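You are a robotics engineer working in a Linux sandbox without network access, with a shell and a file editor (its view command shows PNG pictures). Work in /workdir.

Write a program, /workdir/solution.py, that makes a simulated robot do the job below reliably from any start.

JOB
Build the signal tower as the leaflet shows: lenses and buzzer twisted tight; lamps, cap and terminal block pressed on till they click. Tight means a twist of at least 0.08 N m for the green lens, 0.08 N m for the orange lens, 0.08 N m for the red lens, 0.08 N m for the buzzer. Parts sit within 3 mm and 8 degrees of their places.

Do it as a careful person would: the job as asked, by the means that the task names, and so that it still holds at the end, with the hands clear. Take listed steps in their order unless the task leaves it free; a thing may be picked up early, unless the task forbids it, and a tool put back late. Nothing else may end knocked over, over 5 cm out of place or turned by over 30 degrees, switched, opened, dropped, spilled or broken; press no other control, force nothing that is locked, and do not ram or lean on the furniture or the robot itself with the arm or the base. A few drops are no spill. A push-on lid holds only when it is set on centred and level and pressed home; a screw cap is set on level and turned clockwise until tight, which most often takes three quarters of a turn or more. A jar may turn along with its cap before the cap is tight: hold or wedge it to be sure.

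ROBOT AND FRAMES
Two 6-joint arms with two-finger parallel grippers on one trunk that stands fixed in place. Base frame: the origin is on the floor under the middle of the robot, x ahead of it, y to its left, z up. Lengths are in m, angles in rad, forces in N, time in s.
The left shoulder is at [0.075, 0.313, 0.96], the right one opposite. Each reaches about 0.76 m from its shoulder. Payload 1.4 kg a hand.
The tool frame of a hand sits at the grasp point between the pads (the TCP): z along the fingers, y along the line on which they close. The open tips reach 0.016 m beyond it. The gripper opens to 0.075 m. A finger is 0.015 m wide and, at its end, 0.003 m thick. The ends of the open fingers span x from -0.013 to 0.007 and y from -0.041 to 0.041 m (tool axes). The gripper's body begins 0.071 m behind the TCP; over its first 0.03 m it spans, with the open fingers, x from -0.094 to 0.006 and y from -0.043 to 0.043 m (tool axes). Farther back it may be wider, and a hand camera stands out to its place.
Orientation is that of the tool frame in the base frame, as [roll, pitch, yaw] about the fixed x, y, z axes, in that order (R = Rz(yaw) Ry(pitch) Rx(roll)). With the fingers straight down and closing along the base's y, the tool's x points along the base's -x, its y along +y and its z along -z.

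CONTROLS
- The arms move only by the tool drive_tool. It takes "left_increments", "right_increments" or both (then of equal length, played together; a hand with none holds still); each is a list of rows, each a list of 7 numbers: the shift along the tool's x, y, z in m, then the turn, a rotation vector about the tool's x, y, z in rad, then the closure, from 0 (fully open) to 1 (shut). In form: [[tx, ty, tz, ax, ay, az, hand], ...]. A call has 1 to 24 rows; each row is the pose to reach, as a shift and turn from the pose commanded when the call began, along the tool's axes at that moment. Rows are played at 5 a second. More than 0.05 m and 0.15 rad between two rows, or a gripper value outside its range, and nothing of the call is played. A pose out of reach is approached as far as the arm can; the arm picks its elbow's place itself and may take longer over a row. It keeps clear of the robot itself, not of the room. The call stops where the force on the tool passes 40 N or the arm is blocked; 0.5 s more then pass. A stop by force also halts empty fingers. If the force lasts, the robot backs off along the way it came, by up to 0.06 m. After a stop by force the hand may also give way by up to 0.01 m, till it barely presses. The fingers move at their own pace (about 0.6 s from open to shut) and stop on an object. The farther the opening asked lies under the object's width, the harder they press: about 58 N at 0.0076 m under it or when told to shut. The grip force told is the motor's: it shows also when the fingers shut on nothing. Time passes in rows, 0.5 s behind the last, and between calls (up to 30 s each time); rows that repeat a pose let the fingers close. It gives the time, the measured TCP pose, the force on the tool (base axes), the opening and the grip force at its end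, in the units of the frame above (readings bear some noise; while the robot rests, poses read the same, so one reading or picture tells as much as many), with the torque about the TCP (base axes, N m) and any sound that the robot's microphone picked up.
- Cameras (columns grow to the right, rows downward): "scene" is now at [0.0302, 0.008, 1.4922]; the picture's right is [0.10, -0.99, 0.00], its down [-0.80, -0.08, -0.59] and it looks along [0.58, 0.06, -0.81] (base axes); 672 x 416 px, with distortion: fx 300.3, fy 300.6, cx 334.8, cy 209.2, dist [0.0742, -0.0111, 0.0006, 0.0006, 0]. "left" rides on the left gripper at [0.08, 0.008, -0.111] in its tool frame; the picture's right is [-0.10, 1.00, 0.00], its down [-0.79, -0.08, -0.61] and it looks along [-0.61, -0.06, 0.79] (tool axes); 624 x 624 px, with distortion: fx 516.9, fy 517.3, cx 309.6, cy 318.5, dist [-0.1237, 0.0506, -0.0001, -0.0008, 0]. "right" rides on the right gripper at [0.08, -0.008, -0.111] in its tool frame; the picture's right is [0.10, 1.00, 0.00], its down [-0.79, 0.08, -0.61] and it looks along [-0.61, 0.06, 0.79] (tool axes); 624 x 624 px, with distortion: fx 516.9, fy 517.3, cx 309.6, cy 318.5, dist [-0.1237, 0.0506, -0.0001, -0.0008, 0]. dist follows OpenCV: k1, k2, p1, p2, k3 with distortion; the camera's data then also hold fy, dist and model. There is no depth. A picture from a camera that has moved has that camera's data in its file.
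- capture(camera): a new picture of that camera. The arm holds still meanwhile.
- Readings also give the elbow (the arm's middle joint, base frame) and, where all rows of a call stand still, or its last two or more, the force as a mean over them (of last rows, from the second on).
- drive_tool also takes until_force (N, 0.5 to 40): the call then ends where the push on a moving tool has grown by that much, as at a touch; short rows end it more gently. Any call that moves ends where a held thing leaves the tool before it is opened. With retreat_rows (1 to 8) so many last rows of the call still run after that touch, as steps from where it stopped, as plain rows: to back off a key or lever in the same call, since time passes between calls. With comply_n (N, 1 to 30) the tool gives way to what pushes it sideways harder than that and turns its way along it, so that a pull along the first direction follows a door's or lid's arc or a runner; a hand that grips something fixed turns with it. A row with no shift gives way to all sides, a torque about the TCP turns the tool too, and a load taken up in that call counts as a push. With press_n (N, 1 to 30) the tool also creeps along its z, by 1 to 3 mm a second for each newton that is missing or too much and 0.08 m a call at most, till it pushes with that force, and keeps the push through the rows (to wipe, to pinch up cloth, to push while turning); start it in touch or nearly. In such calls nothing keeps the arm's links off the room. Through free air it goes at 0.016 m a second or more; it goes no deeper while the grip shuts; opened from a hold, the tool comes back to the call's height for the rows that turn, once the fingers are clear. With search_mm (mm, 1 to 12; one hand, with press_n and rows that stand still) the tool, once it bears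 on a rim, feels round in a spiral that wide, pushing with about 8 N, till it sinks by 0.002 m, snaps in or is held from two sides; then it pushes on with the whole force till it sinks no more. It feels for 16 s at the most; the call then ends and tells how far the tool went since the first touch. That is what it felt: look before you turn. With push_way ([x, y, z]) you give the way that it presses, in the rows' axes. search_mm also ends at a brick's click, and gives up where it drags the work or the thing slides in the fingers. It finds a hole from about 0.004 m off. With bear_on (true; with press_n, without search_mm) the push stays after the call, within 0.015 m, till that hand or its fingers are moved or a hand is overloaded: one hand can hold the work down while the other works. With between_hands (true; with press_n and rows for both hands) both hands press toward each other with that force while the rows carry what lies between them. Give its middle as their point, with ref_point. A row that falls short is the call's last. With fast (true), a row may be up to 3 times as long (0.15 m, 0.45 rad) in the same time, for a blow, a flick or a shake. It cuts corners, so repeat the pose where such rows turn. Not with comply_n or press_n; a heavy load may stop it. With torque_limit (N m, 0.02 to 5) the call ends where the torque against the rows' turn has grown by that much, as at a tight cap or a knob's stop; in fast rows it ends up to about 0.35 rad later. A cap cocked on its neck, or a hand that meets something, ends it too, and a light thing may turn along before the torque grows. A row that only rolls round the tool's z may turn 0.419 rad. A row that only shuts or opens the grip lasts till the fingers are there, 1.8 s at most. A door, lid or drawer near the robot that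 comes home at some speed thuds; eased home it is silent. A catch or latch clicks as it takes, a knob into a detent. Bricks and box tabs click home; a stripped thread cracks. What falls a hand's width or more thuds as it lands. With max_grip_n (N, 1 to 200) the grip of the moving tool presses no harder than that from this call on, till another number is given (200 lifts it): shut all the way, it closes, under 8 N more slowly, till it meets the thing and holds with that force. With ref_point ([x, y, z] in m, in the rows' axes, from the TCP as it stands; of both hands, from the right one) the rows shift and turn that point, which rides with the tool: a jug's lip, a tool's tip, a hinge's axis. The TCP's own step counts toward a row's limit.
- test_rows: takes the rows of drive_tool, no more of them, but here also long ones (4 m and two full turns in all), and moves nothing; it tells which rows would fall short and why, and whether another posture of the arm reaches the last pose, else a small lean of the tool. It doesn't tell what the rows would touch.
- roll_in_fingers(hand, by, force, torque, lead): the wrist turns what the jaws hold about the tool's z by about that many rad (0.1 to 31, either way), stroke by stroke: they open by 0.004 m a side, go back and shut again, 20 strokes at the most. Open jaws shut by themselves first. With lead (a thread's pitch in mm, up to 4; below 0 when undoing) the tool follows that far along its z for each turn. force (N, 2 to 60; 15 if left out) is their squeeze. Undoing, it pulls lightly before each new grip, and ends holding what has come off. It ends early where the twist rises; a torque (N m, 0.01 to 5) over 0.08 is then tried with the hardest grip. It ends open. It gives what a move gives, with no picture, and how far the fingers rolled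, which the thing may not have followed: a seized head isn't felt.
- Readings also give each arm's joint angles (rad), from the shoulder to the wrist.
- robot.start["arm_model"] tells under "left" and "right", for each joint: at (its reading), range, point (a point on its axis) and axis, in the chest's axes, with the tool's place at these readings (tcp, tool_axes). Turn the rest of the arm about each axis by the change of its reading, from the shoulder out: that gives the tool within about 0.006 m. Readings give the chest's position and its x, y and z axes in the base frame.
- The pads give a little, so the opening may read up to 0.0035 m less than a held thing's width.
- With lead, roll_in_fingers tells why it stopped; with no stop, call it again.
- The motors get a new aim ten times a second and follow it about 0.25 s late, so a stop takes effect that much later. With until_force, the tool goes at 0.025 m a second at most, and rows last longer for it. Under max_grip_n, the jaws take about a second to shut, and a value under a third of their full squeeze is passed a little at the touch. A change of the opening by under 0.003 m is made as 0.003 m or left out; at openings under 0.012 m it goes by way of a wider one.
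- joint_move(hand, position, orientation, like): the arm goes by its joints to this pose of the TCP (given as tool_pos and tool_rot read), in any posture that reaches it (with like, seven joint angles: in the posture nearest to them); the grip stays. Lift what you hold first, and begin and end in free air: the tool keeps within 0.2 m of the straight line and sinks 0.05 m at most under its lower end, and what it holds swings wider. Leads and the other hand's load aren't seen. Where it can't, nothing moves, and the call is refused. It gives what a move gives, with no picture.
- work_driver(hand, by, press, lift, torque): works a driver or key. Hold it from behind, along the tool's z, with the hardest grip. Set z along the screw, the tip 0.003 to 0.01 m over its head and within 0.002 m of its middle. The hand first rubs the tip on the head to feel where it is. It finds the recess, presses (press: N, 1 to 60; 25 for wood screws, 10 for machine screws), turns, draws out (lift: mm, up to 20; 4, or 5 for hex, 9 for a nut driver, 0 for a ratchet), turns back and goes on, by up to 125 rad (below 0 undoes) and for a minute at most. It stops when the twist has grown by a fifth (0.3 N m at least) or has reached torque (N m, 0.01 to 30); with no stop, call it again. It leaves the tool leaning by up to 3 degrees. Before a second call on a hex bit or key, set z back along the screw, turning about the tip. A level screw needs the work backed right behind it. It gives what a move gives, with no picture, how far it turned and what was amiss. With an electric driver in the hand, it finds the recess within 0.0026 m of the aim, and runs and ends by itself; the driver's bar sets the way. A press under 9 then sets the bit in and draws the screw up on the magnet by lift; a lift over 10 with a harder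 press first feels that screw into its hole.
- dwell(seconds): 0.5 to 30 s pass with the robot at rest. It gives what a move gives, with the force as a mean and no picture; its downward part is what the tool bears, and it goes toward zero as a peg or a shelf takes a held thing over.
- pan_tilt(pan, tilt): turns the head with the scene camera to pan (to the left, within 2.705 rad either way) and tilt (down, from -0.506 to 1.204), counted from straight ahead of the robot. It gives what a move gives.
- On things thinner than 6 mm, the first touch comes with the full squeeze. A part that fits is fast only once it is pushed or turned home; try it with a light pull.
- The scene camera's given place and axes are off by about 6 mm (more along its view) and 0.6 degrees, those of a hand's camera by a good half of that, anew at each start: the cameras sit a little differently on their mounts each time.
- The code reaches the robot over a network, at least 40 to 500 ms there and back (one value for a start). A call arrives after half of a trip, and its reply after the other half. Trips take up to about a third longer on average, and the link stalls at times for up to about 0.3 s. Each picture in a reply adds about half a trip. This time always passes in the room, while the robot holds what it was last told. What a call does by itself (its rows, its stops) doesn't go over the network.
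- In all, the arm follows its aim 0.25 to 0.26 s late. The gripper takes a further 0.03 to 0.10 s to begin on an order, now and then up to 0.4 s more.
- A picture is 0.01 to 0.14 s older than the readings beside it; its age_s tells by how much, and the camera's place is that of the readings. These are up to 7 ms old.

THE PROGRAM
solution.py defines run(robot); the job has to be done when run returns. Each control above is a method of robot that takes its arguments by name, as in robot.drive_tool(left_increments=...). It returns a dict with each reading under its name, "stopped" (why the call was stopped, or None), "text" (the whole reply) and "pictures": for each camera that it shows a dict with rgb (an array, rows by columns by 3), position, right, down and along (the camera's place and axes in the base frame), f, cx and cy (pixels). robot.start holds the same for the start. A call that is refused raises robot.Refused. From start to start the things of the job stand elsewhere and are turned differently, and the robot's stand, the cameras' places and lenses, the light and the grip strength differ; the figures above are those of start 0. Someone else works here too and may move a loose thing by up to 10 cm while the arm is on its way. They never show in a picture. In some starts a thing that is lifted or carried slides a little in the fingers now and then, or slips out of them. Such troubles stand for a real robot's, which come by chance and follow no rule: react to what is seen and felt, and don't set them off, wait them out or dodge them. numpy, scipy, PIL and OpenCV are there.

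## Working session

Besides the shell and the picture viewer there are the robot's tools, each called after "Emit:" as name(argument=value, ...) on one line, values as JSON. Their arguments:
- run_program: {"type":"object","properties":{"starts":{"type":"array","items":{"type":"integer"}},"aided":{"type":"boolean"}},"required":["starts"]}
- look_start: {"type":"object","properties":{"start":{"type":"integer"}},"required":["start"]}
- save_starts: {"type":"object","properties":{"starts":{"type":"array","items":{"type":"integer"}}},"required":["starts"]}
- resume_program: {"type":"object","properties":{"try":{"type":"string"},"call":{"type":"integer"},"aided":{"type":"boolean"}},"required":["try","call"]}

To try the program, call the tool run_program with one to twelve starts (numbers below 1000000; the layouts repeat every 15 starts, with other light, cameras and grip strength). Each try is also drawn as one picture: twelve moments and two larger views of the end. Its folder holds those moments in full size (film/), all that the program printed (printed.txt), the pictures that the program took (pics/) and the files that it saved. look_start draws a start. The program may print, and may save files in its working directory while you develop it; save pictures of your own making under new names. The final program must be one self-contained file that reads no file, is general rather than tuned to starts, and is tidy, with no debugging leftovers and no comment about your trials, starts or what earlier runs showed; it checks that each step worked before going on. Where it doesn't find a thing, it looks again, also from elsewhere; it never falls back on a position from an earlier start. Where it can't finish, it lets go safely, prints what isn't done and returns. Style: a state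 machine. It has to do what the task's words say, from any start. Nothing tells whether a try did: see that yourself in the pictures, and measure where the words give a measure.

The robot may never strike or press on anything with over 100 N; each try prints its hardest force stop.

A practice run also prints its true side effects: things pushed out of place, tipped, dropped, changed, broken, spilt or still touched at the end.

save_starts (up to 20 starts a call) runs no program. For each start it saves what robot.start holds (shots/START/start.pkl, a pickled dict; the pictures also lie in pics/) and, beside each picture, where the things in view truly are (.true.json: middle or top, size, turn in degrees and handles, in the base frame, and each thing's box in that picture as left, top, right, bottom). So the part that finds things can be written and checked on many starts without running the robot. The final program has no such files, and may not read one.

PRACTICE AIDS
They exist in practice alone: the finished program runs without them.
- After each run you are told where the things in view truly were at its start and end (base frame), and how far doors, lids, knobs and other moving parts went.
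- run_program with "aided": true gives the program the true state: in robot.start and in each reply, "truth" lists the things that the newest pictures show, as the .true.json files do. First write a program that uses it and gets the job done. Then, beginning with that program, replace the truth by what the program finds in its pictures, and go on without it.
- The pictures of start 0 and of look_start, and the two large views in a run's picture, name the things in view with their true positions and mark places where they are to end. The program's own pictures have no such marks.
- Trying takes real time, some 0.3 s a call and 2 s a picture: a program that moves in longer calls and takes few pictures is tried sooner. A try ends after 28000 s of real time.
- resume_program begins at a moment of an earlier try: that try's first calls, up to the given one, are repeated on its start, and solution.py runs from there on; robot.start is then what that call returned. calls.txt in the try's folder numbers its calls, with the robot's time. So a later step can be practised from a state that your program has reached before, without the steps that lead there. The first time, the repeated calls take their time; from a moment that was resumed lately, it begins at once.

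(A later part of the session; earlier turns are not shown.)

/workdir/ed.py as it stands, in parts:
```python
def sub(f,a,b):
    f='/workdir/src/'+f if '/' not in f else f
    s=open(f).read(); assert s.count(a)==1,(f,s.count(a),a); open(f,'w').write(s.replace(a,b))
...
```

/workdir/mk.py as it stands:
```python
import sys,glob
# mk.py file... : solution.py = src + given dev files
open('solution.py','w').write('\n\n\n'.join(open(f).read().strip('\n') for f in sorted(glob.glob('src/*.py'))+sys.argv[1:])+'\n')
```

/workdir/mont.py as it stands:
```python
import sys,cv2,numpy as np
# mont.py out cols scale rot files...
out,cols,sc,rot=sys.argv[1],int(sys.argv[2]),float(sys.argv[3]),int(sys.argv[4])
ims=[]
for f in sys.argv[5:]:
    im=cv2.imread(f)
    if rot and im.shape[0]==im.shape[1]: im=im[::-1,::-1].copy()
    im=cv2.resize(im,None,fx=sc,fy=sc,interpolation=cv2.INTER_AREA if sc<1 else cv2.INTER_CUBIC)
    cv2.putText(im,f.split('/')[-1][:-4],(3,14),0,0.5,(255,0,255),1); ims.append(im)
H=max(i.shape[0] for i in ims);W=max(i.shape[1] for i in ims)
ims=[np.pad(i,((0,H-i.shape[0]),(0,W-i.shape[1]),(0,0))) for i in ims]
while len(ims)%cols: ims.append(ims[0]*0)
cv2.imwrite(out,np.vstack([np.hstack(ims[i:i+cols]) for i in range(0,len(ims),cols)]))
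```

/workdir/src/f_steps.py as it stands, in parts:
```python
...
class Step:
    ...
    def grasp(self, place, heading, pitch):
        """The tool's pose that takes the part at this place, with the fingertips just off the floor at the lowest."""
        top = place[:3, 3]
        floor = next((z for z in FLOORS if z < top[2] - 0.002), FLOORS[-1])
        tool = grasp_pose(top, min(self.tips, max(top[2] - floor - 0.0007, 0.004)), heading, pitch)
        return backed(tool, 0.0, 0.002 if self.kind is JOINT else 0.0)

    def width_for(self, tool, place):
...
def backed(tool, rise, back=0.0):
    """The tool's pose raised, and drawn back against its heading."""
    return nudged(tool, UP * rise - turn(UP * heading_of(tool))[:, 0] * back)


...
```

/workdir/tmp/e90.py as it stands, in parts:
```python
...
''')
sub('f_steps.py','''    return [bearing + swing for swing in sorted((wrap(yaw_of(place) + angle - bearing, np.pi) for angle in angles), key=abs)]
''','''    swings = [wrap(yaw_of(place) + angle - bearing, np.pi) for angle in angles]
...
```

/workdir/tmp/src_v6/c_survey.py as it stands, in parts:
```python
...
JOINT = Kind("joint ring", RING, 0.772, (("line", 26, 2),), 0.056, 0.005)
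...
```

View /workdir/tmp/a.png

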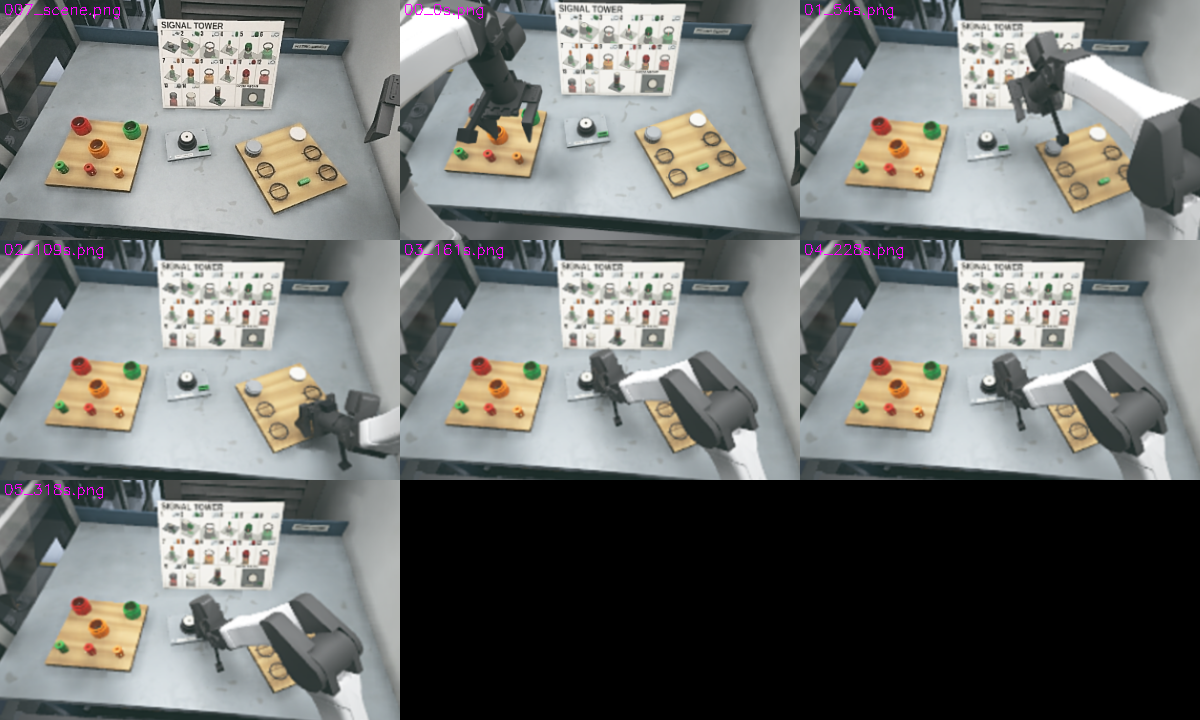

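```bash
cd /workdir && cat > tmp/e91.py <<'E'
from ed import sub
sub('f_steps.py','''        return backed(tool, 0.0, 0.002 if self.kind is JOINT else 0.0)
''','''        return backed(tool, 0.0, 0.0048 - 0.007 * pitch) if self.kind is JOINT else tool      # between its rails
''')
E
PYTHONPATH=. python3 tmp/e91.py && python3 mk.py devrun.py && P=runs/030_start91/pics; python3 mont.py tmp/b.png 4 0.6 1 $P/072_right.png $P/079_right.png $P/113_right.png $P/129_right.png $P/159_right.png $P/167_right.png $P/196_right.png $P/209_right.png
```

```text
(no output)
```

View /workdir/tmp/b.png

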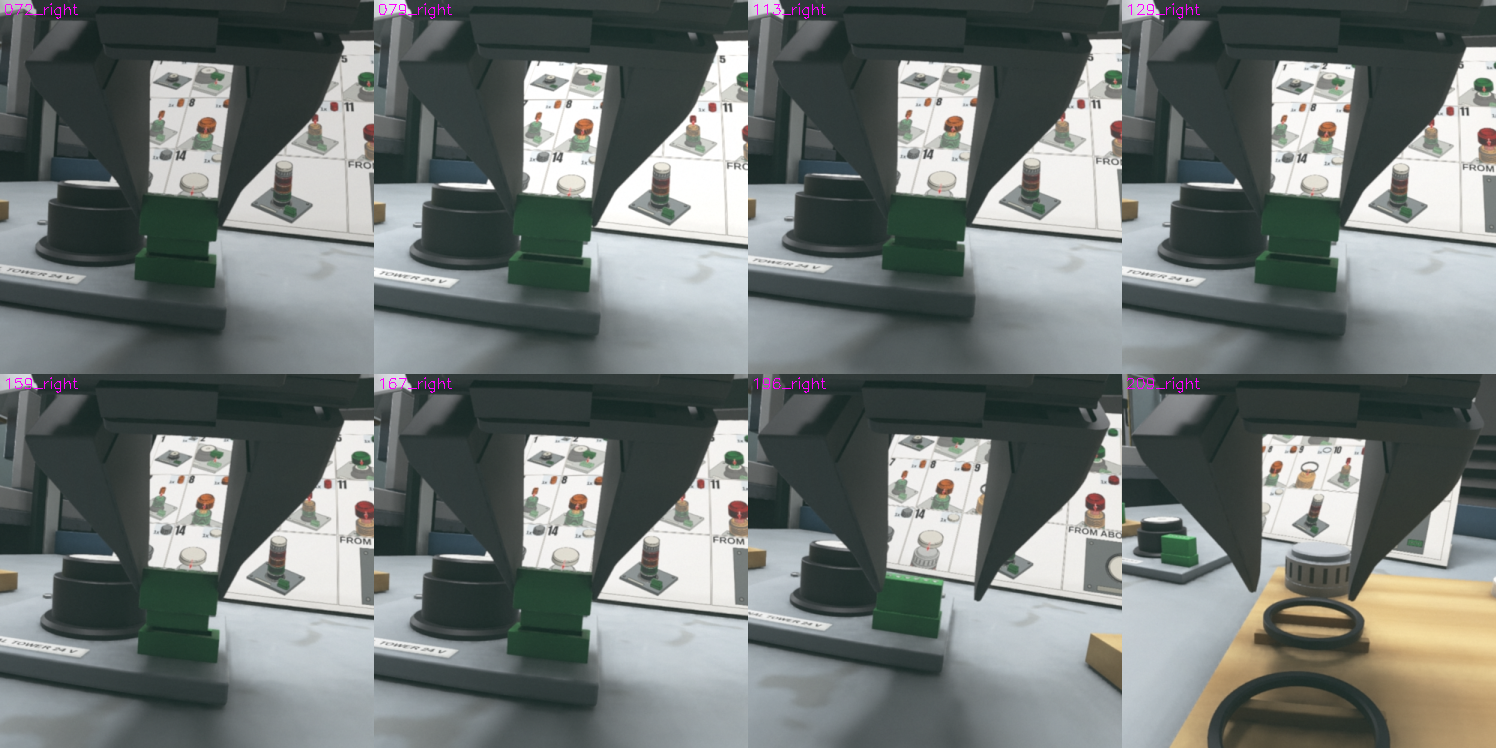

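Emit:
run_program(starts=[91])

```text
start 91: the program ran to its end; ended at 1315 s after 601 calls; force stops 0; side effects: none; picture: runs/032_start91/film.png
truly, at the start (base frame, m): tower foot middle [0.527, 0.091, 0.765], turned -75.0 degrees; joint ring middle [0.362, -0.21, 0.769], turned -63.0 degrees; joint ring middle [0.441, -0.367, 0.769], turned -63.0 degrees; joint ring middle [0.433, -0.174, 0.769], turned -63.0 degrees; joint ring middle [0.512, -0.331, 0.769], turned -63.0 degrees; green lamp middle [0.384, 0.463, 0.774], turned -91.0 degrees; green lens middle [0.546, 0.285, 0.781], turned -91.0 degrees; orange lamp middle [0.381, 0.287, 0.774], turned -91.0 degrees; orange lens middle [0.462, 0.374, 0.781], turned -91.0 degrees; red lamp middle [0.382, 0.375, 0.774], turned -91.0 degrees; red lens middle [0.549, 0.46, 0.781], turned -91.0 degrees; buzzer middle [0.509, -0.136, 0.776], turned -63.0 degrees; tower cap middle [0.588, -0.293, 0.767], turned -63.0 degrees; terminal block middle [0.401, -0.288, 0.765], turned -63.0 degrees; tower parts board middle [0.462, 0.374, 0.75], turned -91.0 degrees; tower fittings board middle [0.473, -0.252, 0.753], turned -63.0 degrees
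truly, at the end (base frame, m): tower foot middle [0.527, 0.091, 0.765], turned -76.0 degrees; joint ring middle [0.527, 0.09, 0.894], turned 6.0 degrees; joint ring middle [0.527, 0.091, 0.857], turned 6.0 degrees; green lens middle [0.527, 0.091, 0.807], turned 66.0 degrees; orange lens middle [0.527, 0.091, 0.844], turned 54.0 degrees; red lens middle [0.527, 0.091, 0.881], turned 49.0 degrees; buzzer middle [0.527, 0.091, 0.913], turned 138.0 degrees; tower cap middle [0.527, 0.091, 0.93], turned -24.0 degrees; terminal block middle [0.506, 0.032, 0.768], turned -75.0 degrees; tower fittings board middle [0.473, -0.252, 0.753], turned -63.0 degrees; tower parts board middle [0.462, 0.374, 0.75], turned -91.0 degrees
The tower is built.
```

```bash
cd /workdir && awk '/## bring 0/,/## choose 1/' runs/032_start91/dev.txt | grep -v "stops so far" | cut -c1-150; for r in runs/02[6-9]_* runs/03[1-2]_*; do [ -f $r/dev.txt ] && echo "$(basename $r) L$(( ${r##*start} % 15 )) $(awk '/## choose 1/{exit} /^  plan/{p=$2" "$3} /^    seat/{n++; s=s" "$2" "$3" "$4} /push/{u=u" "$3} /^    line_up/{w=$(NF-1)} END{print p, "w",w, "n",n, s, u}' $r/dev.txt | sed 's/|[^ ]*//g')"; done
```

```text
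## bring 0 terminal block call 42 foot [525.4 94.6]
  fit 13 see_held [-0.7 0.2 0.3|-0.7 1.2 -0.1] sup 0.90 sc 0.64 n 170 0.2s
  fit 14 see_held [-0.7 0.2 0.3|-0.8 1.4 -0.2] sup 0.90 sc 0.64 n 170 0.3s
  fit 15 see_tower [-1.3 0.3 0.2|0.1 -0.1 0.0] sup 0.87 sc 0.69 n 354 0.5s
  settle 1 [0.3 0.3 1.2|0.0 0.0 -0.2] trim [0.0 0.0 0.0]
## line_up 0 terminal block call 46 foot [525.0 95.2]
  settle 3 [-0.3 -0.3 -0.4|-0.1 0.1 -0.3] trim [1.0 1.0 -2.0]
  fit 16 see_held [-0.5 -0.0 0.1|-0.2 -0.0 -0.2] sup 0.89 sc 0.57 n 174 0.2s
  fit 17 see_held [-0.5 -0.1 0.1|-0.2 -0.0 -0.2] sup 0.89 sc 0.57 n 174 0.3s
  fit 18 see_tower [0.8 0.3 -0.2|0.1 0.2 0.0] sup 0.89 sc 0.71 n 202 0.2s
  settle 1 [-0.0 0.6 -0.3|-0.1 -0.1 -0.2] trim [1.0 1.0 -2.0]
  fit 19 see_held [-0.0 -0.0 0.0|0.0 -0.0 -0.0] sup 0.89 sc 0.57 n 174 0.2s
  fit 20 see_held [-0.0 -0.0 0.0|0.0 -0.0 -0.1] sup 0.89 sc 0.57 n 174 0.3s
  fit 21 see_tower [0.3 0.5 0.1|0.2 0.2 -0.0] sup 0.89 sc 0.72 n 199 0.2s
    line_up [-0.1 0.3 10.6|-0.1 -0.1 -0.4] F [-2.4, -1.1, 0.0] Tz -0.03 w 0.0331 50.2
## seat 0 terminal block call 52 foot [525.4 95.5]
    slide False 1 [-1.8 -0.4 3.7]
    slide False 0 [-1.8 -0.4 3.7]
    seat [-1.6 -0.9 3.7|0.0 -0.4 -0.2] F [1.7, 2.0, 1.8] Tz -0.06 w 0.0331 49.7
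## press 0 terminal block call 55 foot [525.4 95.5]
  !! 56 drive_tool ['heard: snap'] tool [497.6 32.5 788.0] w 0.0331
    push 19 True [-0.6 -0.2 0.9|-0.2 -0.2 -0.1] F [1.4, 1.2, 0.5] Tz -0.15 w 0.0331 49.9
    press [-0.6 -0.2 0.9|-0.2 -0.2 -0.1] F [1.4, 1.2, 0.5] Tz -0.15 w 0.0331 49.9
## release 0 terminal block call 56 foot [525.4 95.5]
## check 0 terminal block call 59 foot [525.4 95.5]
  fit 22 check [-0.6 0.3 0.9|-1.0 0.6 -0.9] sup 0.86 sc 0.58 n 148 0.2s
## choose 1 joint ring call 60 foot [525.4 95.5]
026_start60 L0 left 0.8 w 0.013 n 1  [-3.7 1.0 6.6  True
026_start62 L2 right 0.55 w 0.0329 n 1  [-0.5 -0.0 1.7  True
026_start63 L3 right 0.8 w 0.0127 n 1  [-3.3 0.1 5.7  True
026_start71 L11 right 0.75 w 0.0327 n 2  [0.0 0.1 0.4 [-0.9 0.0 2.9  False True
027_start46 L1 right 0.5 w 0.033 n 1  [-1.1 -0.5 2.0  True
027_start60 L0 left 0.8 w 0.013 n 1  [-4.4 0.2 6.0  True
027_start63 L3 right 0.8 w 0.013 n 1  [-1.9 -0.7 4.4  True
028_start72 L12 right 0.45 w 0.0332 n 1  [0.2 -1.1 0.9  True
028_start73 L13 right 0.8 w 0.0131 n 2  [-3.5 -1.3 5.5 [-2.3 -1.3 3.9  False True
028_start74 L14 left 0.35 w 0.0129 n 2  [-2.8 0.8 6.4 [-1.4 1.1 1.8  True True
028_start75 L0 left 0.8 w 0.013 n 1  [-3.1 1.2 6.2  True
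028_start76 L1 right 0.55 w 0.033 n 1  [-0.4 -0.5 3.1  True
028_start77 L2 right 0.35 w 0.0329 n 1  [-0.6 -0.5 1.4  True
028_start78 L3 right 0.55 w 0.033 n 1  [-1.0 -0.7 1.3  True
028_start79 L4 right 0.75 w 0.0129 n 1  [-2.0 -1.1 1.9  True
028_start80 L5 left 0.35 w 0.0329 n 1  [-1.3 -0.1 0.6  True
028_start81 L6 right 0.65 w 0.0129 n 1  [-0.9 -0.6 0.9  True
028_start82 L7 right 0.35 w 0.0331 n 1  [-1.3 0.2 1.6  True
028_start83 L8 right 0.35 w 0.033 n 1  [-0.8 -0.3 0.7  True
029_start73 L13 right 0.8 w 0.0129 n 3  [-2.6 -2.7 5.0 [-3.0 -1.1 5.1 [-3.4 1.0 5.0  False False True
029_start74 L14 left 0.35 w 0.0129 n 1  [-1.6 0.2 2.1  True
029_start77 L2 right 0.35 w 0.033 n 1  [-0.5 -0.4 1.5  True
031_start86 L11 right 0.75 w 0.0325 n 1  [-0.4 -0.5 2.4  True
032_start91 L1 right 0.7 w 0.0331 n 1  [-1.6 -0.9 3.7  True
```

```bash
cd /workdir && python3 - <<'E'
import cv2,numpy as np
ims=[]
for r,ns in (('030_start91',(57,72,79,113,115,129,159,167)),):
  for n in ns:
    im=cv2.imread(f'runs/{r}/pics/{n:03d}_right.png')[::-1,::-1][290:510,170:430]
    im=np.clip((im/255.)**0.6*255,0,255).astype(np.uint8)
    im=cv2.resize(im,None,fx=1.45,fy=1.45,interpolation=cv2.INTER_CUBIC); cv2.putText(im,str(n),(3,14),0,0.5,(255,0,255),1); ims.append(im)
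import glob
fs=[f for f in sorted(glob.glob('runs/032_start91/pics/*right.png')) if 44<int(f.split('/')[-1][:3])<75][-4:]
for f in fs:
    im=cv2.imread(f)[::-1,::-1][290:510,170:430]
    im=np.clip((im/255.)**0.6*255,0,255).astype(np.uint8)
    im=cv2.resize(im,None,fx=1.45,fy=1.45,interpolation=cv2.INTER_CUBIC); cv2.putText(im,'032 '+f[-13:-10],(3,14),0,0.5,(255,0,255),1); ims.append(im)
cv2.imwrite('tmp/a.png',np.vstack([np.hstack(ims[i:i+4]) for i in range(0,12,4)]))
E
```

```text
(no output)
```

View /workdir/tmp/a.png

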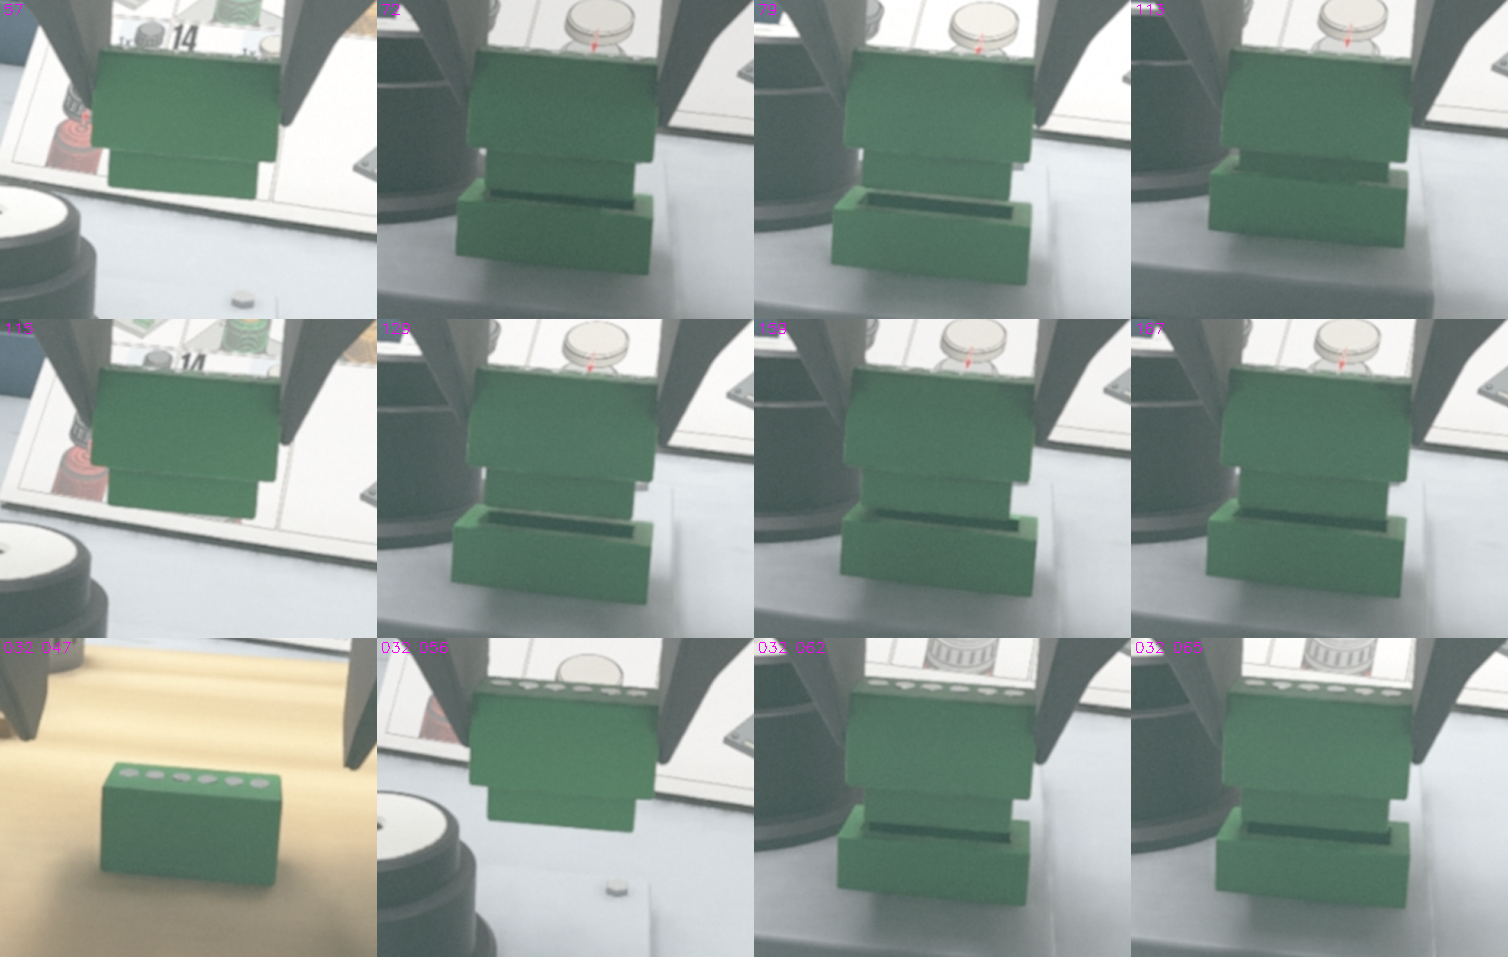

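```bash
cd /workdir && P=runs/030_start85/pics; ls $P | grep png | tail -32 | tr '\n' ' '; grep -l "left the tool" runs/*/printed.txt | while read f; do echo "$f: $(grep 'left the tool' $f | cut -c1-70 | head -3 | tr '\n' '|')"; done
```

```text
343_left.png 350_left.png 353_left.png 356_left.png 364_left.png 369_left.png 376_left.png 380_left.png 383_left.png 390_left.png 394_left.png 399_left.png 436_left.png 440_left.png 443_left.png 446_left.png 453_left.png 457_left.png 464_left.png 467_left.png 470_left.png 480_scene.png 483_left.png 486_left.png 495_left.png 500_left.png 537_left.png 542_right.png 545_right.png 553_right.png 557_right.png 564_right.png runs/012_start0/printed.txt: joint ring: the right arm stopped: stopped in row 3 (right hand): the |
runs/018_start14/printed.txt: buzzer: the left arm stopped: stopped in row 3 (left hand): the held t|
runs/018_start8/printed.txt: orange lens: the left arm stopped: stopped in row 12 (left hand): the |red lens: the left arm stopped: stopped in row 3 (left hand): the held|buzzer: the right arm stopped: stopped in row 14 (right hand): the hel|
runs/023_start55/printed.txt: buzzer: the left arm stopped: stopped in row 10 (left hand): the held |
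runs/025_start60/printed.txt: terminal block: the left arm stopped: stopped in row 6 (left hand): th|
runs/030_start85/printed.txt: buzzer: the left arm stopped: stopped in row 10 (left hand): the held |
```

```bash
cd /workdir && P=runs/030_start85/pics; python3 mont.py tmp/a.png 3 0.6 1 $P/467_left.png $P/470_left.png $P/480_scene.png $P/483_left.png $P/486_left.png $P/495_left.png; grep -B8 -A12 "left the tool" runs/023_start55/dev.txt | grep -v "stops so far" | cut -c1-170 | head -40;  grep -B5 -A6 "left the tool" runs/025_start60/dev.txt | cut -c1-170 | head -24
```

```text
## approach 11 buzzer call 461 foot [446.8 162.7]
  fit 144 see_part [-4.3 6.9 -1.3|-0.2 0.0 0.0] sup 0.95 sc 0.59 n 389 1.2s
  plan left 0.35 -0.588 -0.341 part [495.2 13.8 791.0] -0.000388
## take 11 buzzer call 464 foot [446.8 162.7]
  fit 145 see_part [-0.5 0.1 -0.8|-0.2 0.1 -0.0] sup 0.94 sc 0.59 n 456 0.6s
  settle 2 [-0.0 0.1 0.0|-0.1 -0.3 -0.0] trim [-0.8 0.4 -3.8]
    take [46.1 -147.8 -118.8|0.3 0.8 -14.3] F [-0.6, -0.1, -1.4] Tz 0.01 w 0.0546 16.7
## bring 11 buzzer call 472 foot [446.8 162.7]
  !! 473 drive_tool ['stopped in row 10 (left hand): the held thing left the tool; the commanded pose is now the'] tool [490.7 16.3 802.1] w 0.0377
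  XX bring 11 buzzer Setback('the left arm stopped: stopped in row 10 (left hand): the held thing left the tool; the commanded pose is now the measured
## recover 11 buzzer call 473 foot [446.8 162.7]
## survey 11 buzzer call 476 foot [446.8 162.7]
  scene pic 82
## choose 11 buzzer call 478 foot [451.8 159.2]
  plan left 0.35 -0.611 -0.345 part [495.0 -5.0 792.0] 0
## approach 11 buzzer call 478 foot [451.8 159.2]
  fit 146 see_part [-0.7 9.6 -0.8|-0.2 0.0 -0.0] sup 0.90 sc 0.55 n 368 1.1s
  plan left 0.35 -0.611 -0.345 part [494.4 4.5 791.4] -0.000472
## take 11 buzzer call 481 foot [451.8 159.2]
  fit 147 see_part [-1.5 -1.5 -0.5|-0.2 0.2 -0.0] sup 0.95 sc 0.61 n 469 0.6s
  settle 3 [0.2 0.2 0.6|-0.1 -0.3 -0.2] trim [-1.7 -0.5 -3.9]
    take [39.0 -154.6 -117.0|0.2 0.5 -15.4] F [4.5, -3.5, -1.7] Tz -0.01 w 0.0546 15.9
  fit 10 see_tower [-0.5 -1.0 -0.2|-0.0 -0.0 0.0] sup 0.97 sc 0.75 n 367 1.1s
  fit 11 see_tower [0.1 0.1 0.0|-0.1 -0.0 -0.0] sup 0.96 sc 0.72 n 415 0.6s
  settle 2 [-0.1 0.5 0.4|0.0 -0.1 0.3] trim [-1.0 -0.0 -2.2]
  XX draw_back 0 terminal block Setback('a pose is out of reach')
## recover 0 terminal block call 41 foot [536.7 83.0]
  !! 42 drive_tool ['stopped in row 6 (left hand): the held thing left the tool; the commanded pose is now the ']
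  XX recover 0 terminal block Setback('the left arm stopped: stopped in row 6 (left hand): the held thing left the tool; the commanded pose is now the measured 
## recover 0 terminal block call 42 foot [536.7 83.0]
## survey 0 terminal block call 44 foot [536.7 83.0]
  scene pic 14
## choose 0 terminal block call 46 foot [509.6 95.9]
  plan right 0.65 0.248 0.826 part [475.0 -195.0 778.0] 0
## approach 0 terminal block call 46 foot [509.6 95.9]
```

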